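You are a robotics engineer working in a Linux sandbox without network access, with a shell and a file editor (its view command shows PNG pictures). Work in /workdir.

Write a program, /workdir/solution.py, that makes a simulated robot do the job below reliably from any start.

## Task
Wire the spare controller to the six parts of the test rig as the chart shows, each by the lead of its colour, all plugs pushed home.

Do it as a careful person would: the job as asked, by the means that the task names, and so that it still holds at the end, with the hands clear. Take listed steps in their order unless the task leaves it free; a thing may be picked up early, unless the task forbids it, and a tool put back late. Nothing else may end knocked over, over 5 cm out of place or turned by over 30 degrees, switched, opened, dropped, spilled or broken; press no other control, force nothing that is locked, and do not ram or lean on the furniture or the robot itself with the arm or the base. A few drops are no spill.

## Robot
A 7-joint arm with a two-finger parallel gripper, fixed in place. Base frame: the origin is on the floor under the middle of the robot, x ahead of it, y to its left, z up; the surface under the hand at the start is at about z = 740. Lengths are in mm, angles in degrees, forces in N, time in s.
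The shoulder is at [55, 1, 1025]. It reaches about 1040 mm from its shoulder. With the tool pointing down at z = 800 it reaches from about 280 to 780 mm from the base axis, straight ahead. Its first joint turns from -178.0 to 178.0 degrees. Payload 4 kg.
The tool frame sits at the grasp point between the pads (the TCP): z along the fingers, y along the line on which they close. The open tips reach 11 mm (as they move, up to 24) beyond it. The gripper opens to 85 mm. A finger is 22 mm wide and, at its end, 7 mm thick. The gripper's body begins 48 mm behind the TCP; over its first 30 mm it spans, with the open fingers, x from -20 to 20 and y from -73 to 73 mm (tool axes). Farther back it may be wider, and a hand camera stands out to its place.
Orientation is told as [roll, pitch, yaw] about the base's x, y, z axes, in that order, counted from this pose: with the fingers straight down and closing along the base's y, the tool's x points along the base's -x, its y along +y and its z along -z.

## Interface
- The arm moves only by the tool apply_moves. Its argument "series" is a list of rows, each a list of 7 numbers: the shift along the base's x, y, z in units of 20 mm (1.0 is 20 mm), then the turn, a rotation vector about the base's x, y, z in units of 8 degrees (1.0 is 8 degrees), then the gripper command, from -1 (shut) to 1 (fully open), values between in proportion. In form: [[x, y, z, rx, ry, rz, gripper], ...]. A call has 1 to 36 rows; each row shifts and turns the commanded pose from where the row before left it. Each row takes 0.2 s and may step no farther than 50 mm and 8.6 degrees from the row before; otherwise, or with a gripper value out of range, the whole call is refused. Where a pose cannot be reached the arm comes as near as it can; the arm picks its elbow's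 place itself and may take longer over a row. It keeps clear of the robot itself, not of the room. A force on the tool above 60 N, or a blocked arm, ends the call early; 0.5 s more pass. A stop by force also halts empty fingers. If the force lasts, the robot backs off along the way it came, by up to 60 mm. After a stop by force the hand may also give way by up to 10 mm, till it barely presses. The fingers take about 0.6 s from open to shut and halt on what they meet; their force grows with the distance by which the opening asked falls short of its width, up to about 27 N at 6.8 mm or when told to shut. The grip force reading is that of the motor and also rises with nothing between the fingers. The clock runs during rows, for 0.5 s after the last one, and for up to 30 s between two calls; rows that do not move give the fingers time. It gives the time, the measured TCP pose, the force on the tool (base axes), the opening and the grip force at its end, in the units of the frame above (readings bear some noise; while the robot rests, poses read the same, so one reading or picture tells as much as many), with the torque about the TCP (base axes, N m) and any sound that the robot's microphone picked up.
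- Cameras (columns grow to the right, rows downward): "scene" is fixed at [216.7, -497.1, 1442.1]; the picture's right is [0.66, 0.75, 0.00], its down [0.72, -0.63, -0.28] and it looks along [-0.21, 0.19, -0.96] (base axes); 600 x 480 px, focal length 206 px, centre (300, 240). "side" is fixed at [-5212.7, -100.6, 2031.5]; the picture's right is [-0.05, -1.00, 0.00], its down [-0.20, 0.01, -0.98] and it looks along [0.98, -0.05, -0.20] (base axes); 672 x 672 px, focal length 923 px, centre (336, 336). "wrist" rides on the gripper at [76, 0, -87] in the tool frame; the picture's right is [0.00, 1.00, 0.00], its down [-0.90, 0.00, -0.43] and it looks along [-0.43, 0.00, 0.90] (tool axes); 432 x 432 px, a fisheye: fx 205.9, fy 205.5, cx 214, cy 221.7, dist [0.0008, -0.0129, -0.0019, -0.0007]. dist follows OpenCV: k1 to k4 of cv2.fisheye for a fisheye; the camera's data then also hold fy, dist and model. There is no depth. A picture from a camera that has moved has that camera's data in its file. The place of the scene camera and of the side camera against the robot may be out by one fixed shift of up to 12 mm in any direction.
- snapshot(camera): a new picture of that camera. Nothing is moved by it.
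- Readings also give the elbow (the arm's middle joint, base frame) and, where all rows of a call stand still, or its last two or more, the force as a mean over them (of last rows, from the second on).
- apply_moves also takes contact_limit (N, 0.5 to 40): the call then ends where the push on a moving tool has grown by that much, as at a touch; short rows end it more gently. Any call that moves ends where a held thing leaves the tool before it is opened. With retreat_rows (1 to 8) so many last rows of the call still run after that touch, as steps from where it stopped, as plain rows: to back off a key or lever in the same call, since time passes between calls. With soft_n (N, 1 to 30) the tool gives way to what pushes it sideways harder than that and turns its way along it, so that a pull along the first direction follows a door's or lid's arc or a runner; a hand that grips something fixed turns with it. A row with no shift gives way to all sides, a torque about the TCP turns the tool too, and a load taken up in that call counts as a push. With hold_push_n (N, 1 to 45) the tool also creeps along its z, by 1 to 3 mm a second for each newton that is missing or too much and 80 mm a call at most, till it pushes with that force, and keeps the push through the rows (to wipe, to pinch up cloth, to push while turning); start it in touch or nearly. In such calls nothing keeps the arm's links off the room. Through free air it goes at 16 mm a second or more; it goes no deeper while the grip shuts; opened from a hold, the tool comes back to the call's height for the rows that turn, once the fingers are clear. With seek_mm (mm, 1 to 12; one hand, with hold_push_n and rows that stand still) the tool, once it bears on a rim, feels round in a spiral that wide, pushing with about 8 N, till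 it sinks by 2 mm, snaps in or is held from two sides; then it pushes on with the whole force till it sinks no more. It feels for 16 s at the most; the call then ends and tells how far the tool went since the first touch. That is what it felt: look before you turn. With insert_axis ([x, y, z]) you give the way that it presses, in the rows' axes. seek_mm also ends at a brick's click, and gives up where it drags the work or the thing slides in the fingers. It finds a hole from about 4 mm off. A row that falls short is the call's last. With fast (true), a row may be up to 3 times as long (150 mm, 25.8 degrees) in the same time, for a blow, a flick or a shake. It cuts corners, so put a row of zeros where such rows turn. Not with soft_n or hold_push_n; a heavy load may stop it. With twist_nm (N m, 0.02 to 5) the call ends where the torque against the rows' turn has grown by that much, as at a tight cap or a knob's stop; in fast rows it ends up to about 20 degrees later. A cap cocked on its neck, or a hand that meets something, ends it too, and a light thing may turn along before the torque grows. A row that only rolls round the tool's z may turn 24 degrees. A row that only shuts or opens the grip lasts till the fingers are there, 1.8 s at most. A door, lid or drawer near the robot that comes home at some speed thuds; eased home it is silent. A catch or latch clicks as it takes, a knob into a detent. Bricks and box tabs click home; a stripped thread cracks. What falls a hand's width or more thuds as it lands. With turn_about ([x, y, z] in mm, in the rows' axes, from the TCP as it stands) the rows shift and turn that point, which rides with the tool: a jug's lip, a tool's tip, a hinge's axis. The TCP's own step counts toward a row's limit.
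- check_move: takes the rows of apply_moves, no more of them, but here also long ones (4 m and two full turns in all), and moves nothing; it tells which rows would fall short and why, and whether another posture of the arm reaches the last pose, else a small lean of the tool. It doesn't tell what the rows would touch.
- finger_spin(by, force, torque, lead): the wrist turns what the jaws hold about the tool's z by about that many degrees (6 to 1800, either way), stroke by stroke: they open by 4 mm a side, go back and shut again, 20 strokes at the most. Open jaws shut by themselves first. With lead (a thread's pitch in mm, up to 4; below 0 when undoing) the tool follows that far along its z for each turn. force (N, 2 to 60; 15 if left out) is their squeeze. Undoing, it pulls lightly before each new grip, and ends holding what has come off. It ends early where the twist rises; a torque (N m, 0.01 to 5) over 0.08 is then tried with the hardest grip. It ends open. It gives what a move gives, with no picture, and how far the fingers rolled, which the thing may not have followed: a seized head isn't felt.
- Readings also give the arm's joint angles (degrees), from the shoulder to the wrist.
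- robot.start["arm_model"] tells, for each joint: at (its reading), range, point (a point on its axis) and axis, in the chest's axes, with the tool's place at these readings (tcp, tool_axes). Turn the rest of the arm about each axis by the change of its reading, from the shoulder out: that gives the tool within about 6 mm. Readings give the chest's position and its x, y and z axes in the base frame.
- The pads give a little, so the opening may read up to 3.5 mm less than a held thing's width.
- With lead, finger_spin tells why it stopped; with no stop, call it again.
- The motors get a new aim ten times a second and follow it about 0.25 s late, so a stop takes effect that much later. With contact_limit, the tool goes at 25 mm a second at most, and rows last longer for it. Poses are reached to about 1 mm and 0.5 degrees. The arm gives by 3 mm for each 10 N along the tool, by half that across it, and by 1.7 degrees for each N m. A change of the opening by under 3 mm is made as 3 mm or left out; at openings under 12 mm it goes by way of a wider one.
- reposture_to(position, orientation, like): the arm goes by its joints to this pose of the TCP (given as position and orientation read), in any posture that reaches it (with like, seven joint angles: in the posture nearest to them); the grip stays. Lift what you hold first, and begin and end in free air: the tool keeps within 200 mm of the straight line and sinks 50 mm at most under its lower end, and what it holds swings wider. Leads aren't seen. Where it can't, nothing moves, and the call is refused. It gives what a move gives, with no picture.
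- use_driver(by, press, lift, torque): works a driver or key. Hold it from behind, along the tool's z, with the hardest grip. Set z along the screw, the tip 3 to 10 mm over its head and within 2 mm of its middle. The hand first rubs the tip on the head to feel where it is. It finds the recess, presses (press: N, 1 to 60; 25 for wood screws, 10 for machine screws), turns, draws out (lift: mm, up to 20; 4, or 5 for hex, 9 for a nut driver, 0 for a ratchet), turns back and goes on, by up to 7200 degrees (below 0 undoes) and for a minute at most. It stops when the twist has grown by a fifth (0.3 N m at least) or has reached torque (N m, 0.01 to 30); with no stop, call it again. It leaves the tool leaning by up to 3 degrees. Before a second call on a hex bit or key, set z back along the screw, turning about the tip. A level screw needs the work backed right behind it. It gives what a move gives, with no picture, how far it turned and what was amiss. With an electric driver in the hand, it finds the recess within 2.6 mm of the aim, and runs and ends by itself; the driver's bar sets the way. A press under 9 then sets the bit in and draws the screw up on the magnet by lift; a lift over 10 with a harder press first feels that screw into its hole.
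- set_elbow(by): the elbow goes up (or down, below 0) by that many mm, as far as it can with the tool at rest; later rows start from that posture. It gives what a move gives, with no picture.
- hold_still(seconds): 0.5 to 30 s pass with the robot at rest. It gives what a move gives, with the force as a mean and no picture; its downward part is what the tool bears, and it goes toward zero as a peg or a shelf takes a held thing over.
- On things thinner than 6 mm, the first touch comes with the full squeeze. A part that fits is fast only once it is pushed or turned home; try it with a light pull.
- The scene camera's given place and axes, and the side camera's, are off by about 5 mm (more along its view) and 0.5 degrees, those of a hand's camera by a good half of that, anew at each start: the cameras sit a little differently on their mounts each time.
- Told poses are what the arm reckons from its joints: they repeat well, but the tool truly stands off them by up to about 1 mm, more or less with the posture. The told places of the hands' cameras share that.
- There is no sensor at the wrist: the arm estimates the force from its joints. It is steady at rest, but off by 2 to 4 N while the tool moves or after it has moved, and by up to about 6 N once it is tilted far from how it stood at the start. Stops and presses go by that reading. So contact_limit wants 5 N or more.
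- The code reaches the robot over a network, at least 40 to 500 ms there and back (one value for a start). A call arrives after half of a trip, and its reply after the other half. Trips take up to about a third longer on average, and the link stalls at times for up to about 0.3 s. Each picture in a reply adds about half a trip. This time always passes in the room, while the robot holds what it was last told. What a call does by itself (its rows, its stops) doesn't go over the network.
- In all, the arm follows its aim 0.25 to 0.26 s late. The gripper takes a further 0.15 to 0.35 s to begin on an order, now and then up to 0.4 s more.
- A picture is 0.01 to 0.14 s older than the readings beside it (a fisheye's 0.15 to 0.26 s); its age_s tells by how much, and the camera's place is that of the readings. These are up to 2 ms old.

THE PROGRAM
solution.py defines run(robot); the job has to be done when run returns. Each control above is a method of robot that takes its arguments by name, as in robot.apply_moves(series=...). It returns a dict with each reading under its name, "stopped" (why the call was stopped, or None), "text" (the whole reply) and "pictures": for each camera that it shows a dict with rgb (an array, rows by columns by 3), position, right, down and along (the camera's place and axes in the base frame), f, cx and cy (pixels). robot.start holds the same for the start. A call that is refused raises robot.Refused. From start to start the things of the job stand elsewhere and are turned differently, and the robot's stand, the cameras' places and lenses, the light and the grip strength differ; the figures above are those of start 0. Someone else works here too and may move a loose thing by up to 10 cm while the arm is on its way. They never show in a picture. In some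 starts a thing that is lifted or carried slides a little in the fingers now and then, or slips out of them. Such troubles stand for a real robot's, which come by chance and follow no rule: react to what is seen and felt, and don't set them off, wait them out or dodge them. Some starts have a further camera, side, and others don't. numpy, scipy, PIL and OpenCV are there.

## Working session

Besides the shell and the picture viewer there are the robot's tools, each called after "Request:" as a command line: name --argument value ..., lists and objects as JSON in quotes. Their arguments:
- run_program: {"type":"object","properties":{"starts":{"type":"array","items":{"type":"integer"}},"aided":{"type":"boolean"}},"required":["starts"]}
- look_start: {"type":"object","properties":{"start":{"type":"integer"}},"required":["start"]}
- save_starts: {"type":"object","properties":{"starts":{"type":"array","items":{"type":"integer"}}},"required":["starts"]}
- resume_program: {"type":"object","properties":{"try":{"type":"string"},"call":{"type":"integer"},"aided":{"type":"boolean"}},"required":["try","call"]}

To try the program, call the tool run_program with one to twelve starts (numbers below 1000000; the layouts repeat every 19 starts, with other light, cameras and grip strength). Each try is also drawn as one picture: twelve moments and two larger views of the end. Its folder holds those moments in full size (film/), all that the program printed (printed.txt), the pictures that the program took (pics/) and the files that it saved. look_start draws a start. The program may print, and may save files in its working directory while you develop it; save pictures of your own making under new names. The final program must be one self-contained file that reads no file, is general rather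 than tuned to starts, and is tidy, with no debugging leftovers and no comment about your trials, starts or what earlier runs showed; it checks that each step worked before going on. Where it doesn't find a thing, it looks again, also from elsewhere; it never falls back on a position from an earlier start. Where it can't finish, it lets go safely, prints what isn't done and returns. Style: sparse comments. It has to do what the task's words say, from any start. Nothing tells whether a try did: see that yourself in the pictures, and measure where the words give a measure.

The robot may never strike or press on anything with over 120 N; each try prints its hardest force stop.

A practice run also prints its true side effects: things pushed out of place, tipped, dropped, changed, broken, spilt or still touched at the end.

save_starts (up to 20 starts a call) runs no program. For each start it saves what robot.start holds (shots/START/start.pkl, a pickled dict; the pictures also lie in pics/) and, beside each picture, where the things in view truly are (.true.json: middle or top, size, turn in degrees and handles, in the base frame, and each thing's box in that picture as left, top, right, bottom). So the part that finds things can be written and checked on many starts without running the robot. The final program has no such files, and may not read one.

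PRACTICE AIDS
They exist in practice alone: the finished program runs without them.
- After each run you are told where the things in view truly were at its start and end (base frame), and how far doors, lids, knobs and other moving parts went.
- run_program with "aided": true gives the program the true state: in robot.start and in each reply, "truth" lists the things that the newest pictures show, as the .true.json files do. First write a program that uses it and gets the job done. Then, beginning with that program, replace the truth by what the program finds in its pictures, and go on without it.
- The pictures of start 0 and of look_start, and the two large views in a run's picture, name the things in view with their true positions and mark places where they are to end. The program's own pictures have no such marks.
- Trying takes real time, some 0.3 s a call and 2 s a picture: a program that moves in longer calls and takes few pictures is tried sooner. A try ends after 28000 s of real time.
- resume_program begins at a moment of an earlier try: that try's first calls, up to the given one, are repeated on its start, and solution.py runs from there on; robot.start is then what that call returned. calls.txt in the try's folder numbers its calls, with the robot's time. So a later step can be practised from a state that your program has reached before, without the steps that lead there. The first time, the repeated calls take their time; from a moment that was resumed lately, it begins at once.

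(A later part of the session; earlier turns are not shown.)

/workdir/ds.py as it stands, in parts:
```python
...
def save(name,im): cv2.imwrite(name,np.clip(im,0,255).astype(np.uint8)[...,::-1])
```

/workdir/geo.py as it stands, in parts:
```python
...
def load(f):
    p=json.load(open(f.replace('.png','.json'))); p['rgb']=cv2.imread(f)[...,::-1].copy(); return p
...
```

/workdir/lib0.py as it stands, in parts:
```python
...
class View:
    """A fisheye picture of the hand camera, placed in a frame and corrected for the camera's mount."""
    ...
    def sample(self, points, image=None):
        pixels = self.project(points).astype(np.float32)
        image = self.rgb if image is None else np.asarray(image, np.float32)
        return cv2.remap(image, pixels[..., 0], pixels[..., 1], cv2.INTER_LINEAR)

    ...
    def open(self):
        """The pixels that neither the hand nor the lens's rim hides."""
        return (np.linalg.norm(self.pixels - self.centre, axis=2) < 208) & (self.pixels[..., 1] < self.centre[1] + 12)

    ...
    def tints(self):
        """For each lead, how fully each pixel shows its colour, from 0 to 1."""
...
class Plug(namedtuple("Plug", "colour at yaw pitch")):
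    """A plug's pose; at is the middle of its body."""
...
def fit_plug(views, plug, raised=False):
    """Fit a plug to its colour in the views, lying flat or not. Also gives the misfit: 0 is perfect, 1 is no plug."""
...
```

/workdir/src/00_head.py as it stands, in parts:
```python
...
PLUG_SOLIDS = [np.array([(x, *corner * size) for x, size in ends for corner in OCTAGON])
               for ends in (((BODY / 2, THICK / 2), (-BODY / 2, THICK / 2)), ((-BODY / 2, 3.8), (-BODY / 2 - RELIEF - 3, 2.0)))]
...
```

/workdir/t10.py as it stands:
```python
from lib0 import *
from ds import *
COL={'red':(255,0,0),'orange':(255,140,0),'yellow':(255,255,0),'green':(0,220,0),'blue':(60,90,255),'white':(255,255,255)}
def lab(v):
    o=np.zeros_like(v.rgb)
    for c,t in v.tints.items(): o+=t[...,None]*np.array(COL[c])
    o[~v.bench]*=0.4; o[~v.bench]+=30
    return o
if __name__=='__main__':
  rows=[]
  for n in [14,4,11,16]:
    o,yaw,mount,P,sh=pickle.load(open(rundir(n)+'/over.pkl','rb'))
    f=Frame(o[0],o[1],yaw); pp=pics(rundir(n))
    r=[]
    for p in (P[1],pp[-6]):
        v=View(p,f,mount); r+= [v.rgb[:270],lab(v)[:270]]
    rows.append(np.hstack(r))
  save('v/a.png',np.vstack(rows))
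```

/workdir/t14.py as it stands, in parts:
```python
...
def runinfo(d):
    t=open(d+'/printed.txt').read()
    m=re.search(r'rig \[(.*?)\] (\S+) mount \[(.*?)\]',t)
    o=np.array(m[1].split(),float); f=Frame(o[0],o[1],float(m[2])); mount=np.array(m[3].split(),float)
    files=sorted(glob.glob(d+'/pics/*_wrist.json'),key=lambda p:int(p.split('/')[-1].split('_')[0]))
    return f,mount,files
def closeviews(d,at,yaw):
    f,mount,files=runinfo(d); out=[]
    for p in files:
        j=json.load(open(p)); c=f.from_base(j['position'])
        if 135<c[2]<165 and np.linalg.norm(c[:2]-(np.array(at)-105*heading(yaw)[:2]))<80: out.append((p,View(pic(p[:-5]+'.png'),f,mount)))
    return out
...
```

```bash
cd /workdir; cat src/50_hand.py src/60_drag.py src/90_run.py
```

```text
Hold = namedtuple("Hold", "colour nose tilt view")


def astride(heel, yaw, tilt, roll, floor, opening):
    """The pose with the fingertips' rear corners on either side of a point, the lower one at a given height."""
    rise = (floor - heel[2] + (opening / 2 + 7) * abs(heading(roll)[1])) / heading(roll)[0]
    return pose_with(HEEL, heel + turn(yaw, 0, roll) @ UP * rise, yaw, tilt, roll)


def above(pose, by=HOVER):
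    return shifted(pose, by * UP)


def workable(arm, poses, opening):
    """The first of the poses that the hand can take and come down on, with the whole turns that this needs."""
    for pose in poses:
        if clear_of_rig(pose, opening):
            for yaw in sorted((wrap(pose.yaw) + turns for turns in (-360, 0, 360) if abs(wrap(pose.yaw) + turns) < 250), key=abs):
                if arm.reaches(pose._replace(yaw=yaw), above(pose._replace(yaw=yaw))):
                    return pose._replace(yaw=yaw)
    return None


def plug_grasp(arm, plug, shallow=False):
    """A pose for taking a plug so that it can be plugged in. A shallow one stays above cords lying beside it."""
    back, floor, tilt = (3.0, 4.5, 10.0) if shallow else (0.0, 1.2, TILT)
    heel = plug.point(-BODY / 2 - back)
    floor = max(floor + heel[2] - THICK / 2, 1.0)
    rolls = (0.0,) if shallow else (0.0, -5.0, 5.0, -9.0, 9.0)
    return workable(arm, (astride(heel, plug.yaw, tilt + plug.pitch, roll, floor, PLUG_OPENING) for roll in rolls), PLUG_OPENING)


def in_the_way(views, plug, pose, lowest):
    """How many mm^3 of the fingers' way, above a height, no view shows to be free of leads."""
    x, y, z = np.meshgrid(np.arange(-12, 13, 2.0), np.arange(-31, 32, 2.0), TIP - np.arange(0, 28, 2.0))
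    swept = (np.abs(y) > THICK / 2) & (np.abs(y) < PLUG_OPENING / 2 + 8 + 0.4 * (TIP - z))
    points = pose.at + np.column_stack([x[swept], y[swept], z[swept]]) @ axes(pose).T
    points = points[points[:, 2] > lowest][:, None]
    unsure, cluttered = [], []
    for view in views:
        own, other = view.sample(points, view.tints[plug.colour]) > 0.5, view.sample(points, view.others(plug.colour)) > 0.5
        hidden = (view.sample(points, view.bench) < 0.5) | (plug.outside(view, view.project(points)) < 2)
        unsure.append(own | other | hidden)
        cluttered.append((own | other) & ~hidden)
    return 8 * int((np.all(unsure, axis=0) & np.any(cluttered, axis=0)).sum())


def look_closely(arm, plug, pose):
    """Views of a plug from both sides and from above its grasp, and the plug as they show it."""
    hover, views = above(pose), []
    sides = [next((side for side in (shifted(hover, heading(pose.yaw + 90) * sign * far) for far in (65, 35)) if arm.fits(side)), None)
             for sign in (-1, 1)]
    sides = sorted((side for side in sides if side), key=lambda side: np.linalg.norm(side.at - arm.pose.at))
    for station in sides + [hover]:
        arm.travel(station, hover.at[2] if views else TRAVEL)
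        views.append(arm.look())
    return views, *min((fit_plug(views, plug._replace(yaw=plug.yaw + flip), bool(sides)) for flip in (0, 180)), key=lambda fit: fit[1])


def lower_and_pinch(arm, pose, thickness):
    """Come down on a pose and shut the fingers on something of a given thickness."""
    arm.move(above(pose, 16))
    if not arm.run(line(arm.pose, pose, 4), contact_limit=10) and arm.pose.at[2] > pose.at[2] + 2.5:
        raise Blocked("the fingers came down on something")
    width = arm.grip(0.0)
    log("pinch", width, arm.reading["gripper_force"], arm.pose.at - pose.at, arm.force)
    if not thickness - 3 < width < thickness + 1.8:
        raise Blocked(f"the fingers shut to {width} mm")


def take_plug(arm, plug):
    arm.width = PLUG_OPENING
    views, plug, misfit = look_closely(arm, plug, plug_grasp(arm, plug))
    log("close", plug, misfit)
    if misfit > MISFIT:
        raise Blocked("the plug is not to be seen there")
    if abs(plug.at[2] - THICK / 2) < 2 and abs(plug.pitch) < 5:
        plug, _ = fit_plug(views, Plug(plug.colour, np.array([*plug.at[:2], THICK / 2]), plug.yaw, 0.0))
    for shallow in (False, True):
        pose = plug_grasp(arm, plug, shallow)
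        log("way", shallow, pose and in_the_way(views, plug, pose, 14 if shallow else 0))
        if pose and in_the_way(views, plug, pose, 14 if shallow else 0) < 60:
            break
    else:
        raise Blocked("there is no room for the fingers")
    arm.move(above(pose))
    lower_and_pinch(arm, pose, THICK)
    view = arm.look()
    nose = (plug.point(BODY / 2) - view.hand_at) @ view.hand_axes
    log("nose", nose, arm.pose)
    return Hold(plug.colour, nose * [1, 0, 1], arm.pose.tilt - plug.pitch, view)


def plug_in(arm, hold, socket):
    """Carry the plug in the hand to a socket and push it home."""
    pin, hole = PIN[hold.colour], np.array([0.0, SOCKETS[socket], SOCKET_Z])

    def facing(gap, left=0.0, up=0.0):
        return pose_with(hold.nose, hole + [-gap - pin, left, up], 0.0, hold.tilt, roll)

    def depth():
        return (arm.pose.at + axes(arm.pose) @ hold.nose)[0] + pin

    for roll in (0.0, 6.0, 12.0, 18.0, 24.0, 30.0, 36.0):
        if arm.reaches(facing(-pin - 15), facing(60, up=25)):
            break
    arm.move(shifted(arm.pose, -20 * heading(arm.pose.yaw) + 6 * UP))
    arm.travel(facing(90, up=20), facing(0, up=25).at[2])
    arm.look()
    arm.move(facing(35, up=12), facing(12))
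    view = arm.look()
    pixel = find_hole(view, socket)
    log("hole", socket, roll, None if pixel is None else view.on_plane(pixel, 0, 0.0) - hole)
    if pixel is not None:
        hole = view.on_plane(pixel, 0, 0.0)
    for left, up in SEARCH:
        arm.move(facing(4, left, up))
        arm.look()
        arm.run(line(arm.pose, facing(-6, left, up), 3))
        log("probe", left, up, depth(), arm.force)
        if depth() > 2 or arm.force[0] > -7:
            arm.sounds.clear()
            arm.shift([pin + 16, 0, 0], step=2, contact_limit=max(8.0, 24 + min(arm.force[0], 0)))
            log("push", depth() - pin, arm.force, arm.sounds)
            if arm.sounds and depth() > pin - 4:
                return
        arm.shift([-max(depth(), 0) - 5, 0, 0], step=6)
    raise Stuck("the plug would not go in")


def let_go(arm):
    arm.grip(PLUG_OPENING)
    arm.move(shifted(arm.pose, axes(arm.pose)[:, 2] * -45))


def crowding(bench, colour, at, yaw, thickness, opening):
    """How many mm^2 of other cord lie under the fingers when they stand astride a point of a lead."""
    along, across = np.meshgrid(np.arange(-13.0, 14), np.arange(-opening / 2 - 9, opening / 2 + 10))
    points = at + along[..., None] * heading(yaw) + across[..., None] * heading(yaw + 90)
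    own = bench.value(bench.masks[colour], points) & (np.abs(across) > thickness / 2 + 5)
    return int((own | bench.value(bench.others(colour), points)).sum())


def cord_pinches(bench, colour, track):
    """Straight places of a cord, as (distance from its loose plug, point, direction toward that plug)."""
    for index in range(4, len(track) - 4, 2):
        ahead, here, behind = track[index - 3], track[index], track[index + 3]
        if abs(wrap(bearing(ahead - here) - bearing(here - behind))) < 25 and bench.value(bench.masks[colour], track[index - 2:index + 3]).all():
            yield 4.0 * index + BODY / 2 + RELIEF, here, bearing(ahead - behind)


def pinch_pose(arm, at, yaw, thickness):
    opening, rolls = (PLUG_OPENING, (0, 8, 14, 20, 26)) if thickness == THICK else (CORD_OPENING, (0, 8))
    return workable(arm, (astride(at - PAD * heading(way), way, 0.0, sign * roll, 0.3, opening)
                          for roll in rolls for sign in (-1.0, 1.0)[:1 + bool(roll)] for way in (yaw, yaw + 180)), opening)


def plan_drag(arm, bench, end):
    """Where to pinch a lead and where to pull it, so that its loose plug comes to lie free and within reach."""
    spots = [(*spot, 2 * CORD_Z, CORD_OPENING) for spot in cord_pinches(bench, end.colour, end.track)]
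    if end.plug:
        spots.append((0.0, end.plug.at, end.plug.yaw, THICK, PLUG_OPENING))
    room = ndimage.distance_transform_edt(~bench.others(end.colour))
    pull, bend = (values.ravel() for values in np.meshgrid(np.arange(60.0, 330, 20), np.arange(-90.0, 91, 15)))
    options = []
    for behind, at, yaw, thickness, opening in spots:
        crowd = crowding(bench, end.colour, at, yaw, thickness, opening)
        trail = yaw + bend - 2 * np.degrees(np.arctan(np.tan(np.radians(bend / 2)) * np.exp(-pull / max(behind, 70))))
        hand = at - pull[:, None] * np.array([heading(yaw + angle) for angle in bend])
        plug = hand + behind * np.array([heading(angle) for angle in trail])
        cost = 4.0 * crowd + 0.4 * behind + 0.15 * pull + 5 * np.maximum(0, 32 - bench.value(room, plug))
        cost += 2 * np.maximum(0, plug[:, 0] + 110) + 2 * np.maximum(0, -230 - plug[:, 0]) + np.maximum(0, np.abs(plug[:, 1]) - 330)
        cost += sum(150 * np.exp(-np.linalg.norm(at - place) / 30) for place in end.tried)
        allowed = (hand[:, 0] < -75) & (hand[:, 0] > -260) & (plug[:, 0] > -280) & (np.abs(hand[:, 1]) < 450)
        if end.anchor is not None:
            allowed &= np.linalg.norm(hand - end.anchor, axis=1) < np.maximum(CORD - behind - 40, np.linalg.norm(at - end.anchor) - 20)
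        for index in [index for index in np.argsort(cost) if allowed[index]][:12]:
            options.append((cost[index], (*at, yaw, thickness), hand[index], plug[index], trail[index]))
    poses = {}
    for cost, spot, hand, plug, trail in sorted(options, key=lambda option: option[0]):
        if spot not in poses:
            poses[spot] = pinch_pose(arm, np.array(spot[:3]), *spot[3:])
        start = poses[spot]
        if start and plug_grasp(arm, Plug(end.colour, np.array([*plug[:2], THICK / 2]), trail, 0.0)):
            goal = Pose(np.array([*hand[:2], TIP + 5]), start.yaw + trail - spot[3], 0.0, 0.0)
            if arm.fits(goal):
                log("drag plan", round(cost), np.array(spot), start, goal, plug)
                return np.array(spot[:3]), spot[3], spot[4], start, goal
    raise Stuck("the lead can't be pinched anywhere")


def recentre(view, colour, at, yaw):
    """The point and direction of a cord near where it is expected."""
    along = np.arange(-12.0, 13, 2)[:, None]
    guesses = [(at + aside * heading(yaw + 90), yaw + swing) for aside in np.arange(-12.0, 13) for swing in range(-20, 21, 5)]
    tint = cv2.GaussianBlur(np.float32(view.tints[colour]), (0, 0), 1.2)
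    match = view.sample(np.array([point + along * heading(way) for point, way in guesses]), tint).mean(axis=1)
    if match.max() < 0.4:
        raise Stuck("the cord is not to be seen there")
    return guesses[match.argmax()]


def drag(arm, bench, end):
    at, yaw, thickness, start, goal = plan_drag(arm, bench, end)
    end.tried.append(at)
    arm.width = PLUG_OPENING if thickness == THICK else CORD_OPENING
    arm.travel(above(start), TRAVEL)
    view = arm.look()
    if thickness == THICK:
        plug, misfit = fit_plug([view], end.plug)
        if misfit > MISFIT:
            raise Stuck("the plug is not to be seen there")
        found, way = plug.at, plug.yaw
    else:
        found, way = recentre(view, end.colour, at, yaw)
    start = shifted(start, (found - at) * [1, 1, 0])._replace(yaw=start.yaw + wrap(way - yaw))
    log("drag at", found - at, wrap(way - yaw))
    if not clear_of_rig(start, arm.width, 0.0):
        raise Stuck("the lead lies too near the rig")
    lower_and_pinch(arm, start, thickness)
    steps = line(start, goal, np.linalg.norm(goal.at - start.at) / 6)
    lifts = np.interp(np.arange(1, len(steps) + 1) / len(steps), [0, 0.25, 0.6, 1], [15, 35, 35, 0])
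    path = [above(start, 15)] + [above(step, lift) for step, lift in zip(steps, lifts)]
    if not all(clear_of_rig(pose, 0.0, 0.0) for pose in path):
        raise Stuck("the rig is in the way")
    arm.move(*path, step=25)
    let_go(arm)


End = namedtuple("End", "colour plug track anchor tried")


def log(*things):
    np.set_printoptions(precision=1, suppress=True, linewidth=200)
    print("  ", *(round(float(t), 2) if isinstance(t, (float, np.floating)) else
                  [round(float(x), 1) if isinstance(x, (float, np.floating)) else str(x) for x in t] if isinstance(t, tuple) else t for t in things))


def survey(arm):
    views = []
    for y in sorted((-300, 0, 310), reverse=bool(arm.pose.at[1] > 0)):
        poses = (pose_with(CAMERA_AT, [-205, y - 280 * np.tan(np.radians(roll)), 280], 0.0, 10.0, roll)
                 for roll in np.sign(y) * np.arange(0.0, 41, 8))
        pose = next((pose for pose in poses if arm.reaches(pose)), None)
        if pose:
            arm.travel(pose, TRAVEL)
            views.append(arm.look())
    return Bench(views)


class Wiring:
    """The job: which sockets are done, and what to do next."""

    def __init__(self, arm):
        self.arm, self.done = arm, set()
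        self.tried, self.blocked = {colour: [] for colour in CHART}, []

    def open_sockets(self, colour):
        return [socket for socket in CHART[colour] if socket not in self.done]

    def loose_ends(self, bench, colour):
        wanted, points = len(self.open_sockets(colour)), bench.cord_points(colour)
        if not wanted or not len(points):
            return []
        anchors = [np.array([-BODY - RELIEF, SOCKETS[socket], SOCKET_Z]) for socket in CHART[colour] if socket in self.done]
        plugs = bench.plugs(colour, wanted)
        tails = [plug.point(-BODY / 2 - RELIEF) for plug in plugs] + anchors
        while len(tails) < 2:
            tails.insert(len(plugs), trace(points, tails[0] if tails else points[0])[-1])
        return [End(colour, plugs[index] if index < len(plugs) else None, trace(points, tails[index], tails[1 - index]),
                    anchors[0] if anchors else None, self.tried[colour]) for index in range(wanted)]

    def takeable(self, end):
        return bool(end.plug and plug_grasp(self.arm, end.plug)
                    and not any(colour == end.colour and np.linalg.norm(at - end.plug.at) < 12 for colour, at in self.blocked))

    def effort(self, bench, end):
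        """Plugs right in front of the sockets come first, as they would be buried later; covered ones wait."""
        x, y, _ = end.track[0]
        cost = min(-x, 260) + 0.8 * max(0, abs(y) - 380) + 40 * len(end.tried)
        cost += 4 * bench.value(bench.others(end.colour), end.track[:40]).sum()
        if end.plug:
            cost += 0.5 * min(crowding(bench, end.colour, end.plug.at, end.plug.yaw, THICK, PLUG_OPENING), 250)
        return cost + (0 if self.takeable(end) else 70 if end.plug else 200)

    def step(self):
        bench = survey(self.arm)
        ends = [end for colour in CHART for end in self.loose_ends(bench, colour)]
        if not ends:
            raise Stuck("no loose lead is in sight")
        end = min(ends, key=lambda end: self.effort(bench, end))
        log("\nT", self.arm.reading["time_s"], end.colour, end.plug, self.takeable(end), "hidden", [e.colour for e in ends if not e.plug])
        if self.takeable(end):
            sockets = sorted(self.open_sockets(end.colour), key=SOCKETS.get)
            socket = sockets[-1] if end.track[0, 1] > end.track[-1, 1] else sockets[0]
            try:
                hold = take_plug(self.arm, end.plug)
            except Blocked:
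                self.blocked.append((end.colour, end.plug.at))
                raise
            plug_in(self.arm, hold, socket)
            self.done.add(socket)
            let_go(self.arm)
        else:
            try:
                drag(self.arm, bench, end)
            except Stuck:
                end.tried.append(end.track[0])
                raise


def run(robot):
    arm = Arm(robot)
    locate_rig(arm)
    job = Wiring(arm)
    for _ in range(24):
        if len(job.done) == len(SOCKETS):
            break
        try:
            job.step()
        except Stuck as trouble:
            print("TROUBLE", trouble, arm.reading["stopped"], arm.sounds)
            let_go(arm)
    survey(arm)
    print("not done:", sorted(set(SOCKETS) - job.done))
```

```bash
cd /workdir; ls runs; ls runs/014_start3 | head -20; cat ds.py sv.py; cat t14.py; cat build.sh
```

```text
002_start4
003_start4
004_start4
005_start4
006_start4
007_start4
008_start4
009_start4
010_start0
010_start1
010_start2
010_start3
010_start4
010_start5
011_start12
011_start2
011_start4
011_start8
011_start9
012_start0
012_start1
012_start2
012_start3
012_start4
012_start5
012_start6
012_start7
012_start8
012_start9
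013_start10
013_start11
013_start12
013_start13
013_start14
013_start15
013_start16
013_start17
013_start18
014_start10
014_start11
014_start3
calls.txt
film
film.png
pics
printed.txt
solution.py
import glob, json, pickle, numpy as np, cv2
def pic(path):
    d=json.load(open(path[:-4]+'.json')); d['rgb']=cv2.imread(path)[...,::-1].copy(); return d
def rundir(n): return f'runs/012_start{n}' if n<10 else f'runs/013_start{n}'
def pics(d): return [pic(p) for p in sorted(glob.glob(d+'/pics/*_wrist.png'))]
def save(name,im): cv2.imwrite(name,np.clip(im,0,255).astype(np.uint8)[...,::-1])
"""sv.py rundir [every] : survey maps of a run -> v/a.png"""
import sys,re
from lib0 import *
from ds import *
d=sys.argv[1]
t=open(d+'/printed.txt').read()
m=re.search(r'rig \[(.*?)\] (\S+) mount \[(.*?)\]',t)
o=np.array(m[1].split(),float); f=Frame(o[0],o[1],float(m[2])); mount=np.array(m[3].split(),float)
files=sorted(glob.glob(d+'/pics/*_wrist.json'),key=lambda p:int(p.split('/')[-1].split('_')[0]))
S=[p for p in files[5:] if abs(json.load(open(p))['position'][2]-1020)<6]
G=[S[i:i+3] for i in range(0,len(S)-2,3)]
sel=eval(sys.argv[2]) if len(sys.argv)>2 else range(len(G))
sc=float(sys.argv[3]) if len(sys.argv)>3 else 1.8
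ims=[]
for k in sel:
    pts=grid(np.arange(30,-325,-sc),np.arange(540,-470,-sc),4)
    best=np.zeros(pts.shape[:2]); out=np.zeros(pts.shape)
    for p in G[k]:
        v=View(pic(p[:-5]+'.png'),f,mount); w=(v.sample(pts,v.open)>0.9)/np.linalg.norm(pts-v.at,axis=2)
        m=w>best; out[m]=v.sample(pts)[m]*1.25; best[m]=w[m]
    out=np.ascontiguousarray(out); cv2.putText(out,f'{k} #{G[k][0].split("/")[-1][:4]}',(5,out.shape[0]-8),0,0.6,(255,255,0),1)
    ims.append(out)
c=max(1,1750//ims[0].shape[1])
while len(ims)%c: ims.append(ims[0]*0)
save('v/a.png',np.vstack([np.hstack(ims[i:i+c]) for i in range(0,len(ims),c)]))
import re
from t10 import *
def runinfo(d):
    t=open(d+'/printed.txt').read()
    m=re.search(r'rig \[(.*?)\] (\S+) mount \[(.*?)\]',t)
    o=np.array(m[1].split(),float); f=Frame(o[0],o[1],float(m[2])); mount=np.array(m[3].split(),float)
    files=sorted(glob.glob(d+'/pics/*_wrist.json'),key=lambda p:int(p.split('/')[-1].split('_')[0]))
    return f,mount,files
def closeviews(d,at,yaw):
    f,mount,files=runinfo(d); out=[]
    for p in files:
        j=json.load(open(p)); c=f.from_base(j['position'])
        if 135<c[2]<165 and np.linalg.norm(c[:2]-(np.array(at)-105*heading(yaw)[:2]))<80: out.append((p,View(pic(p[:-5]+'.png'),f,mount)))
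    return out
if __name__=='__main__':
  rows=[]
  for d,at,yaw in [('runs/014_start10',(-157,-327),-128),('runs/014_start11',(-283,-328),-50),('runs/014_start11',(-210,308),77),('runs/014_start3',(-175,-325),-92)]:
    r=[]
    for p,v in closeviews(d,at,yaw)[:3]:
        u,w=np.round(v.project([*at,6])).astype(int)
        for im in (v.rgb*1.2,np.dstack([v.tints['white']*255]*3)): r.append(cv2.resize(np.float32(im[w-35:w+25,u-25:u+25]),None,fx=5,fy=5,interpolation=cv2.INTER_CUBIC))
    while len(r)<6: r.append(r[0]*0)
    rows.append(np.hstack(r))
  save('v/a.png',np.vstack(rows))
cd /workdir; cat src/[0-9]*.py > solution.py; python3 -c "import ast;ast.parse(open('solution.py').read())"
```

```bash
cd /workdir; cat runs/014_start3/printed.txt | cut -c1-220 | head -150
```

```text
rig [ 388.9 -478.8  740. ] -90.16 mount [ 0.33  1.3  -1.73 -0.35 -0.05  0.05] 39 4 shoulder [-478. -330.  285.]
   
T 47.3 orange ['orange', '[ -57.5 -249.3    6. ]', -89.6, 0.0] True hidden []
   close ['orange', '[ -57.2 -249.5    6.2]', -90.8, 1.3] 0.01
   way False None
   way True None
TROUBLE there is no room for the fingers None []
   
T 74.6 orange ['orange', '[-56.  301.9   6. ]', 84.9, 0.0] True hidden []
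   close ['orange', '[-56.6 301.1   6.6]', 86.0, 2.5] 0.0
   way False 0
   pinch 12.3 21.8 [ 0.4  0.2 -0.5] [-0.2  0.9  4.1]
   nose [-14.6  -0.5  28.6] ['[-61.1 293.4  29.4]', 85.7, 15.1, -8.9]
   hole igniter 0.0 None
   probe 0 0 2.94 [-9.2 -4.5  4.5]
   push 0.83 [-3.3 -1.4  1.2] ['snap']
   
T 118.7 orange ['orange', '[ -57.4 -260.9    6. ]', -94.4, 0.0] False hidden []
   drag plan 40 [ -57.4 -260.9    6.   -94.4   12. ] ['[ -60.3 -260.7   26.9]', 85.6, 0.0, -8.0] ['[-213.7  -78.7   29.3]', 129.1, 0.0, 0.0] [-213.7  -78.7    6. ]
   drag at [-0.3 -0.3  0. ] -0.37
   pinch 12.3 21.6 [ 0.2 -0.1  0.4] [0.1 0.  2. ]
   
T 154.7 green ['green', '[-40.5 201.9   6. ]', 70.0, 0.0] False hidden []
   drag plan 27 [-40.5 201.9   6.   70.   12. ] ['[-48.5 204.8  29.3]', 70.0, 0.0, -20.0] ['[-209.7  263.4   29.3]', -11.2, 0.0, 0.0] [-209.7  263.4    6. ]
   drag at [0.3 0.3 0. ] -0.14
   pinch 12.0 21.5 [ 0.9 -1.4 -0.3] [-1.7  0.1  4.8]
   
T 187.9 white ['white', '[-124.4  241.4    6. ]', 82.5, 0.0] True hidden []
   close ['white', '[-125.5  239.7    8.4]', 84.1, 4.2] 0.07
   way False 0
   pinch 12.0 22.1 [ 0.1 -0.1  0.2] [ 1.4 -2.3  3.9]
   nose [-15.8  -0.1  27. ] ['[-126.9  229.    29.7]', 83.9, 19.1, -0.3]
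   hole port 6 0.0 [-0.   0.7  0.3]
   probe 0 0 -0.63 [-13.5  -0.    3.6]
   probe 0 3 3.89 [-7.  -1.2  4.8]
   push -0.51 [-1.9 -0.1 -0.1] ['snap']
   
T 238.3 green ['green', '[ -91.2 -325.7    6. ]', -56.6, 0.0] True hidden []
   close ['green', '[ -90.7 -325.4    6.4]', -57.0, 1.5] 0.02
   way False 0
   pinch 12.0 21.7 [-0.   0.1  0.7] [-0.5 -0.8  1.8]
   nose [-14.5   1.   27. ] ['[ -95.7 -319.5   28.3]', -56.8, 15.0, -0.2]
   hole pit sensor 0.0 None
   probe 0 0 4.36 [-6.3 -0.   2.3]
   push -0.14 [-2.5 -0.2  2.3] ['snap']
   
T 283.7 blue ['blue', '[-171.7  354.     6. ]', 89.3, 0.0] True hidden []
   close ['blue', '[-172.3  353.1    6.5]', 89.3, 1.4] 0.0
   way False 0
   pinch 12.0 21.7 [-0.2  0.1  0.6] [ 1.8 -0.7  2.4]
   nose [-14.9  -0.8  27.2] ['[-173.2  345.1   28.5]', 89.3, 15.0, 0.1]
   hole fan 6.0 None
   probe 0 0 2.66 [-8.2 -6.2  2.8]
   push -0.34 [-3.1 -2.9  3.2] ['snap']
   
T 334.6 white ['white', '[-174.8 -325.5    6. ]', -92.5, 0.0] True hidden []
   close ['white', '[-174.5 -324.1    9.8]', -92.6, 2.6] 1.0
TROUBLE the plug is not to be seen there None ['snap']
   
T 368.7 orange ['orange', '[-190.8 -268.3    6. ]', -135.9, 0.0] True hidden []
   close ['orange', '[-190.9 -269.1    9.1]', -136.6, -10.6] 0.01
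   way False 256
   way True 120
TROUBLE there is no room for the fingers None ['snap']
   
T 405.2 green ['green', '[-198.4  202.8    6. ]', 78.1, 0.0] True hidden []
   close ['green', '[-198.7  202.1    6.5]', 78.4, 1.8] 0.0
   way False 0
   pinch 12.0 21.9 [ 0.3 -0.5 -0.8] [0.3 1.1 3.3]
   nose [-16.1  -0.2  26. ] ['[-200.7  193.3   26.8]', 78.6, 15.4, 0.1]
   hole port 5 0.0 [-0.   0.4  0.4]
   probe 0 0 3.99 [-7.1 -1.4  3.5]
   push -0.02 [-2.2 -1.1  0.9] ['snap']
   
T 452.1 blue ['blue', '[-205.4 -183.9    6. ]', -90.5, 0.0] True hidden []
   close ['blue', '[-205.2 -184.5    6.9]', -90.9, 1.6] 0.0
   way False 464
   way True 160
TROUBLE there is no room for the fingers None ['snap']
   
T 486.4 white ['white', '[-174.7 -325.2    6. ]', -92.4, 0.0] False hidden []
   drag plan 9 [-174.7 -325.2    6.   -92.4   12. ] ['[-174.7 -325.2   24.6]', -92.4, 0.0, -0.0] ['[-114.7 -327.8   29.3]', -136.4, 0.0, 0.0] [-114.7 -327.8    6. ]
   drag at [ 0.1 -1.5  0. ] -0.01
   pinch 12.0 21.5 [ 0.3 -0.1 -0.1] [-1.8 -1.   1.7]
   
T 522.6 white ['white', '[-122.6 -338.4    6. ]', -70.5, 0.0] True hidden []
   close ['white', '[-122.7 -338.3    9. ]', -71.8, 0.8] 1.0
TROUBLE the plug is not to be seen there None ['snap']
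   
T 549.9 white ['white', '[-122.4 -339.1    6. ]', -70.9, 0.0] False hidden []
   drag plan 34 [-122.4 -339.1    6.   -70.9   12. ] ['[-122.4 -339.1   24.6]', -70.9, 0.0, -0.0] ['[-111.1 -280.2   29.3]', -87.9, 0.0, 0.0] [-111.1 -280.2    6. ]
   drag at [ 0.6 -1.3  0. ] -0.43
   pinch 12.0 22.0 [-0.6  0.   0. ] [ 1.3 -1.7  2.1]
   
T 580.9 white ['white', '[-112.1 -280.5    6. ]', -63.3, 0.0] True hidden []
   close ['white', '[-112.6 -280.3    8.4]', -63.7, 0.7] 0.11
   way False 0
   pinch 12.0 22.1 [ 0.2 -0.  -0.2] [-1.4 -1.9  1.9]
   nose [-14.8   0.8  26. ] ['[-117.  -273.3   29.7]', -63.8, 15.5, 0.2]
   hole meat probe 0.0 None
   probe 0 0 4.61 [-6.8 -0.6  3.6]
   push -5.29 [-2.2 -1.9  1.5] []
   probe 0 3 2.48 [-8.4 -2.6 -2.3]
   push 0.96 [ 4.1 -0.3 -0.8] ['snap']
   
T 643.5 yellow ['yellow', '[-257.   316.5    6. ]', 85.8, 0.0] True hidden []
   close ['yellow', '[-257.4  315.3    6.1]', 85.2, 1.4] 0.0
   way False 0
   pinch 12.0 21.7 [0.  0.6 0.1] [-1.  -2.1  3.4]
   nose [-14.9  -0.7  26.5] ['[-258.7  307.2   27.7]', 85.3, 15.2, -0.0]
   hole port 4 0.0 None
   probe 0 0 3.15 [-11.4  -3.7   3.8]
   push 0.15 [-3.9 -0.4  0.5] ['snap']
   
T 689.9 red ['red', '[-269.2  192.6    6. ]', 79.5, 0.0] True hidden []
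   close ['red', '[-269.4  192.2    6.4]', 78.8, 1.2] 0.0
   way False 0
   pinch 12.0 21.8 [-0.1 -0.9 -0.3] [-2.6 -1.5  2.4]
   nose [-16.8  -0.5  26.4] ['[-271.7  182.8   27.2]', 78.9, 14.9, 0.0]
   hole battery 18.0 None
   probe 0 0 2.25 [-4.7 -4.7  5.9]
   push -0.55 [-2.8 -3.9  4.6] ['snap']
   
T 735.0 blue ['blue', '[-206.4 -180.8    6. ]', -113.5, 0.0] False hidden []
   drag plan 9 [-206.4 -180.8    6.  -113.5   12. ] ['[-206.4 -180.8   24.6]', -113.5, 0.0, -0.0] ['[-228.4 -124.9   29.3]', -88.5, 0.0, 0.0] [-228.4 -124.9    6. ]
   drag at [ 0.1 -0.5  0. ] 0.71
   pinch 12.0 21.5 [-0.3 -0.1  0.1] [ 1.3 -1.9  2.7]
   
T 767.3 blue ['blue', '[-229.6 -136.7    6. ]', -106.4, 0.0] True hidden []
   close ['blue', '[-229.1 -137.1    6.8]', -106.4, 1.0] 0.0
   way False 0
   pinch 12.0 21.7 [-0.8 -0.2 -0. ] [1.3 1.1 1.6]
   nose [-13.9   1.4  26. ] ['[-228.5 -130.3   27.5]', -106.4, 15.0, -0.0]
   hole port 1 0.0 [-0.   0.2  0.2]
   probe 0 0 2.81 [-8.  -3.3  3.4]
   push -0.09 [-2.3 -1.4  0.6] ['snap']
   
T 821.7 red ['red', '[-176.    24.4    6. ]', -55.1, 0.0] True hidden []
   close ['red', '[-176.    24.8    6.6]', -54.8, 0.7] 0.01
   way False 0
   pinch 12.0 21.4 [ 0.1  0.3 -0.4] [-2.1 -0.1  2.9]
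   nose [-14.7   0.9  26.2] ['[-181.2   30.7   27.3]', -54.8, 15.4, -0.1]
   hole port 2 0.0 [-0.   0.3 -0.1]
   probe 0 0 2.72 [-8.8 -2.3  4.6]
   push -0.2 [-2.  -1.   1.4] ['snap']
   
T 874.2 yellow ['yellow', '[-299.  -201.1    6. ]', -108.5, 0.0] True hidden []
   close ['yellow', '[-298.6 -201.7    6.6]', -107.6, 1.2] 0.01
   way False 24
   pinch 12.0 21.8 [-0.1 -0.2 -0.5] [-1.3 -0.1  1.8]
```

```bash
cd /workdir; cp solution.py lib0.py; python3 sv.py runs/014_start3 "[0,3,6,9,12,15,18,20,22]" 1.8
```

```text
(no output)
```

View /workdir/v/a.png

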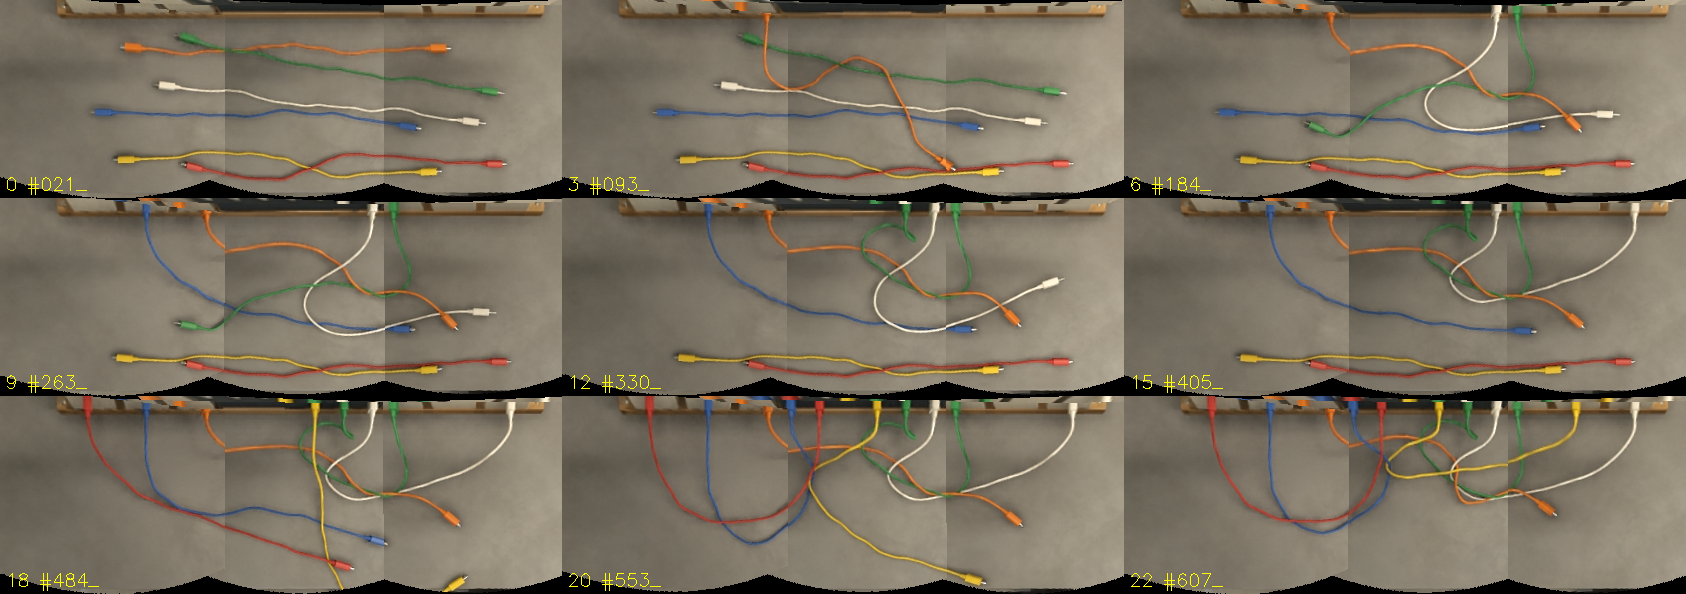

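View /workdir/runs/014_start3/film.png

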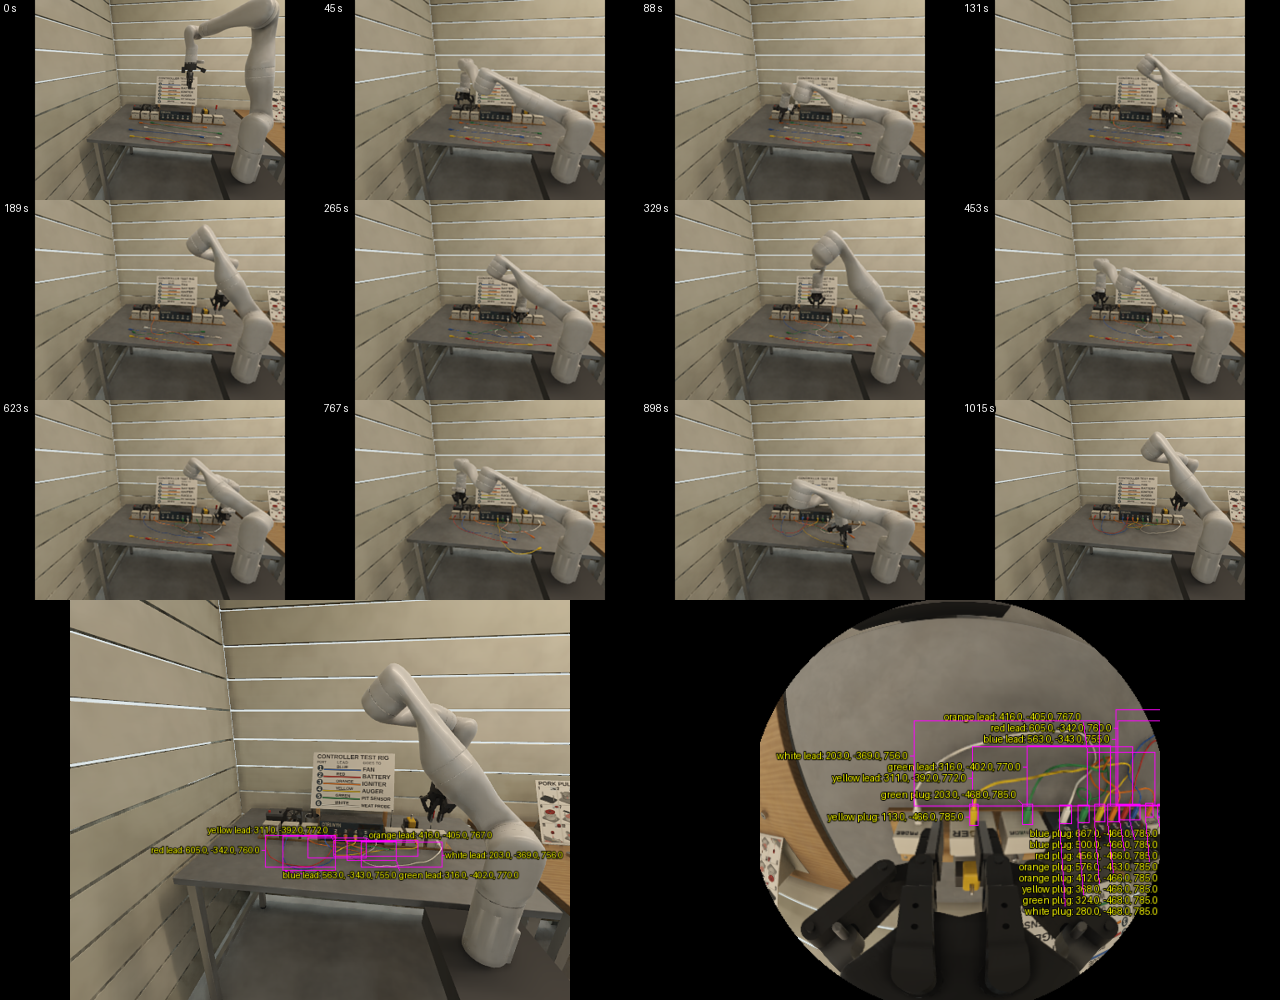

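```bash
cd /workdir; cat t10.py t12.py; grep -h "close \['white" runs/014_*/printed.txt; python3 -c "
import json,glob
f=sorted(glob.glob('shots/3/**/*.true.json',recursive=True)); print(f)
d=json.load(open(f[0])); 
print([ (t.get('name')) for t in (d if isinstance(d,list) else d.get('things',d))][:40])"
```

```text
from lib0 import *
from ds import *
COL={'red':(255,0,0),'orange':(255,140,0),'yellow':(255,255,0),'green':(0,220,0),'blue':(60,90,255),'white':(255,255,255)}
def lab(v):
    o=np.zeros_like(v.rgb)
    for c,t in v.tints.items(): o+=t[...,None]*np.array(COL[c])
    o[~v.bench]*=0.4; o[~v.bench]+=30
    return o
if __name__=='__main__':
  rows=[]
  for n in [14,4,11,16]:
    o,yaw,mount,P,sh=pickle.load(open(rundir(n)+'/over.pkl','rb'))
    f=Frame(o[0],o[1],yaw); pp=pics(rundir(n))
    r=[]
    for p in (P[1],pp[-6]):
        v=View(p,f,mount); r+= [v.rgb[:270],lab(v)[:270]]
    rows.append(np.hstack(r))
  save('v/a.png',np.vstack(rows))
from lib0 import *
from ds import *
import json,time,lib0
np.set_printoptions(precision=1,suppress=True,linewidth=200)
print(json.load(open('shots/1/pics/000_scene.true.json')) if 0 else '')
COL={'red':(255,0,0),'orange':(255,140,0),'yellow':(255,255,0),'green':(0,220,0),'blue':(60,90,255),'white':(255,255,255)}
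log=[]
orig=lib0.fit_plug
def spy(*a,**k):
    r=orig(*a,**k); log.append(round(r[1],2)); return r
lib0.fit_plug=spy
ims=[]
for n in [1,2,4,11,13,16,18,14]:
    o,yaw,mount,P,sh=pickle.load(open(rundir(n)+'/over.pkl','rb'))
    f=Frame(o[0],o[1],yaw)
    t=time.time(); b=Bench([View(p,f,mount) for p in P+pics(rundir(n))[-7:-6]]); t1=time.time()-t
    im=np.zeros(b.cells.shape,np.uint8); im[~b.seen]=40
    for c in CHART: im[b.masks[c]]=np.array(COL[c])*0.6
    px=lambda p:(int(round(p[1]+500)),int(round(p[0]-BENCH_EDGE)))
    s=''
    for c in CHART:
        log.clear(); pl=b.plugs(c,2); s+=f' {c[0]}{len(pl)}{[float(x) for x in log]}'
        for p in pl: cv2.arrowedLine(im,px(p.point(-13)),px(p.point(35)),COL[c],1)
        if pl:
            tr=trace(b.cord_points(c),pl[0].point(-25),pl[1].point(-25) if len(pl)>1 else None); s+=f'L{len(tr)*4}'
            cv2.polylines(im,[np.array([px(q) for q in tr])],False,(255,0,255),1)
    print(n,round(t1,1),round(time.time()-t,1),s)
    ims.append(im[::-1,::-1][:,60:-40])
save('v/a.png',np.vstack([np.hstack(ims[i:i+2]) for i in range(0,8,2)]))
   close ['white', '[-123.2  301.7    8. ]', 81.8, 3.2] 0.06
   close ['white', '[-202.4 -243.9    9.3]', -98.5, 1.4] 1.0
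   close ['white', '[-176.5  304.4    7.9]', 91.2, 2.7] 0.07
   close ['white', '[-215.5 -308.9    8.3]', -123.2, 0.8] 1.0
   close ['white', '[-156.8 -327.3    8.6]', -127.9, -0.0] 1.0
   close ['white', '[-124.8 -333.     9.2]', -107.2, 1.0] 1.0
   close ['white', '[-210.2  307.7    8.1]', 77.0, 2.0] 0.05
   close ['white', '[-282.8 -327.4   10.2]', -47.2, 6.9] 1.0
   close ['white', '[-222.2 -283.6    8.8]', -65.6, 0.4] 0.09
   close ['white', '[-125.5  239.7    8.4]', 84.1, 4.2] 0.07
   close ['white', '[-174.5 -324.1    9.8]', -92.6, 2.6] 1.0
   close ['white', '[-122.7 -338.3    9. ]', -71.8, 0.8] 1.0
   close ['white', '[-112.6 -280.3    8.4]', -63.7, 0.7] 0.11
['shots/3/pics/000_scene.true.json', 'shots/3/pics/000_side.true.json', 'shots/3/pics/000_wrist.true.json']
['blue lead', 'blue plug', 'blue plug', 'red lead', 'red plug', 'red plug', 'orange lead', 'orange plug', 'orange plug', 'yellow lead', 'yellow plug', 'yellow plug', 'green lead', 'green plug', 'green plug', 'white lead']
```

```bash
cd /workdir; cat > t15.py <<'E'
import re,lib0
from t14 import *
np.set_printoptions(precision=1,suppress=True,linewidth=200)
cases=[]
for d in ['runs/014_start10','runs/014_start11','runs/014_start3']:
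    t=open(d+'/printed.txt').read()
    for m in re.finditer(r"close \['white', '\[(.*?)\]', (\S+), (\S+)\]",t):
        at=np.array(m[1].split(),float); yaw=float(m[2])
        cv=closeviews(d,at[:2],yaw)
        # group consecutive
        idx=[int(p.split('/')[-1].split('_')[0]) for p,v in cv]
        groups=[[0]]
        for i in range(1,len(idx)):
            (groups[-1].append(i) if idx[i]-idx[i-1]<7 else groups.append([i]))
        best=None
        for g in groups:
            vs=[cv[i][1] for i in g][:3]
            sc=np.mean([v.sample(np.array([[at]]),v.tints['white'])[0,0] for v in vs])+0.01*len(vs)
            if best is None or sc>best[0]: best=(sc,vs)
        cases.append((at,yaw,best[1]))
pickle.dump([(a,y,[(v.picture,) for v in vs]) for a,y,vs in cases],open('v/whites.pkl','wb'))
full=lib0.PLUG_SOLIDS
for low in (-1,0,0.3,0.6):
    lib0.PLUG_SOLIDS=[s*1.0 for s in full]
    b=lib0.PLUG_SOLIDS[0]; b[:,2]=np.maximum(b[:,2],low*6)
    r=lib0.PLUG_SOLIDS[1]; r[:,2]=np.maximum(r[:,2],low*np.abs(r[:,2]).max()*0.5)
    print('low',low)
    for at,yaw,vs in cases:
        p,m=fit_plug(vs,Plug('white',np.array([*at[:2],6.]),yaw,0.),True)
        print(len(vs),p.at,round(p.yaw,1),round(p.pitch,1),round(m,2))
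E
python3 t15.py
```

```text
low -1
3 [-123.2  301.6    7.9] 81.8 3.4 0.06
3 [-202.3 -243.9    9.3] -98.5 1.6 1.0
3 [-176.5  304.3    7.9] 91.2 2.8 0.07
3 [-215.5 -308.9    8.3] -123.2 0.9 1.0
3 [-156.8 -327.3    8.5] -127.9 0.2 1.0
3 [-124.8 -333.     9.2] -107.2 1.2 1.0
3 [-210.1  307.7    8.1] 77.0 2.2 0.05
1 [-278.9 -333.5    1.6] -49.5 -7.2 0.03
3 [-222.1 -283.6    8.8] -65.6 0.5 0.09
3 [-125.5  239.7    8.4] 84.1 4.4 0.07
3 [-173.5 -325.3    7.4] -93.8 -1.4 0.09
3 [-122.7 -338.3    9. ] -71.8 1.0 1.0
3 [-112.6 -280.3    8.4] -63.8 1.0 0.11
low 0
3 [-123.1  301.9    6.7] 81.7 3.5 0.05
3 [-202.2 -243.5    8.1] -98.4 2.3 0.06
3 [-176.5  304.5    6.7] 91.2 2.9 0.05
3 [-215.4 -308.7    7.2] -123.2 1.8 0.04
3 [-156.7 -327.3    7.5] -127.6 0.7 0.04
3 [-124.7 -333.     8. ] -106.9 1.2 0.04
3 [-210.1  307.8    7. ] 76.9 3.0 0.06
1 [-281.1 -330.     5. ] -48.8 0.7 0.02
3 [-222.1 -283.7    7.7] -65.4 0.8 0.05
3 [-125.4  239.9    7.3] 84.0 4.8 0.06
3 [-173.5 -325.3    6.4] -93.9 -1.3 0.08
3 [-122.7 -338.2    8. ] -71.4 1.8 0.07
3 [-112.6 -280.3    7.3] -63.6 0.9 0.07
low 0.3
3 [-123.1  302.2    6.1] 81.7 3.1 0.05
3 [-202.2 -243.4    7.6] -98.4 2.6 0.04
3 [-176.5  304.7    6.1] 91.1 2.5 0.05
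3 [-215.3 -308.6    6.6] -123.2 2.1 0.03
3 [-156.5 -327.1    7.1] -127.5 1.6 0.03
3 [-124.7 -332.8    7.5] -106.8 2.0 0.03
3 [-210.1  308.     6.5] 76.9 2.9 0.06
1 [-281.8 -328.8    6.3] -48.5 3.1 0.02
3 [-222.2 -283.5    7.2] -65.3 1.5 0.05
3 [-125.4  240.2    6.7] 83.9 4.4 0.06
3 [-173.5 -325.3    5.9] -93.9 -0.8 0.08
3 [-122.7 -338.1    7.5] -71.3 2.5 0.06
3 [-112.7 -280.1    6.8] -63.6 1.7 0.07
low 0.6
3 [-123.1  302.4    5.5] 81.6 2.5 0.06
3 [-202.2 -243.3    7. ] -98.3 2.8 0.04
3 [-176.5  304.9    5.5] 91.0 2.0 0.06
3 [-215.2 -308.5    6.1] -123.2 2.6 0.03
3 [-156.4 -327.     6.6] -127.4 2.0 0.03
3 [-124.6 -332.6    7. ] -106.7 2.4 0.03
3 [-210.   308.1    5.9] 76.8 2.7 0.08
1 [-282.2 -328.1    6.8] -48.3 5.6 0.02
3 [-222.3 -283.2    6.8] -65.2 2.6 0.06
3 [-125.4  240.3    6.2] 83.8 4.4 0.06
3 [-173.5 -325.2    5.3] -93.9 -0.1 0.1
3 [-122.7 -337.9    7. ] -71.1 3.0 0.05
3 [-112.7 -279.9    6.4] -63.5 2.5 0.07
```

```bash
cd /workdir; head -80 runs/014_start3/calls.txt | tail -45 | cut -c1-200; cat > t16.py <<'E'
import sys
from t14 import *
d=sys.argv[1]
f,mount,files=runinfo(d)
out=[]
for p in files:
    j=json.load(open(p)); v=View(pic(p[:-5]+'.png'),f,mount)
    out.append((p,v))
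sel=[]
for i,(p,v) in enumerate(out):
    if v.hand_at[2]<36 and i+2<len(out): sel.append(i)
rows=[]
for i in sel[:12]:
    r=[cv2.resize(out[k][1].rgb[175:305,174:254]*1.3,None,fx=2.4,fy=2.4,interpolation=cv2.INTER_CUBIC) for k in (i,i+1,i+2)]
    rows.append(np.hstack(r))
while len(rows)%3: rows.append(rows[0]*0)
save('v/a.png',np.vstack([np.hstack(rows[i:i+3]) for i in range(0,len(rows),3)]))
E
python3 t16.py runs/014_start3
```

```text
36 75.3 s snapshot
37 81.6 s apply_moves
38 82.3 s snapshot
39 84.0 s apply_moves
40 84.6 s snapshot
41 86.1 s apply_moves
42 87.8 s apply_moves
43 90.3 s apply_moves
44 92.1 s apply_moves
45 92.8 s snapshot
46 94.0 s apply_moves
47 97.9 s apply_moves
48 98.6 s snapshot
49 100.0 s apply_moves
50 100.8 s snapshot
51 101.8 s apply_moves
52 102.5 s snapshot
53 104.1 s apply_moves
54 106.8 s apply_moves
55 108.6 s apply_moves
56 109.7 s apply_moves
57 111.7 s apply_moves
58 112.4 s snapshot
59 115.2 s apply_moves
60 115.8 s snapshot
61 118.7 s apply_moves
62 119.4 s snapshot
63 123.7 s apply_moves
64 125.3 s set_elbow
65 128.0 s apply_moves
66 128.7 s snapshot
67 129.9 s apply_moves
68 131.5 s apply_moves
69 133.2 s apply_moves
70 137.1 s apply_moves
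71 138.8 s apply_moves
72 139.9 s apply_moves
73 144.7 s apply_moves
74 145.4 s snapshot
75 147.8 s apply_moves
76 149.3 s set_elbow
77 151.2 s apply_moves
78 151.9 s snapshot
79 154.7 s apply_moves
80 155.4 s snapshot
```

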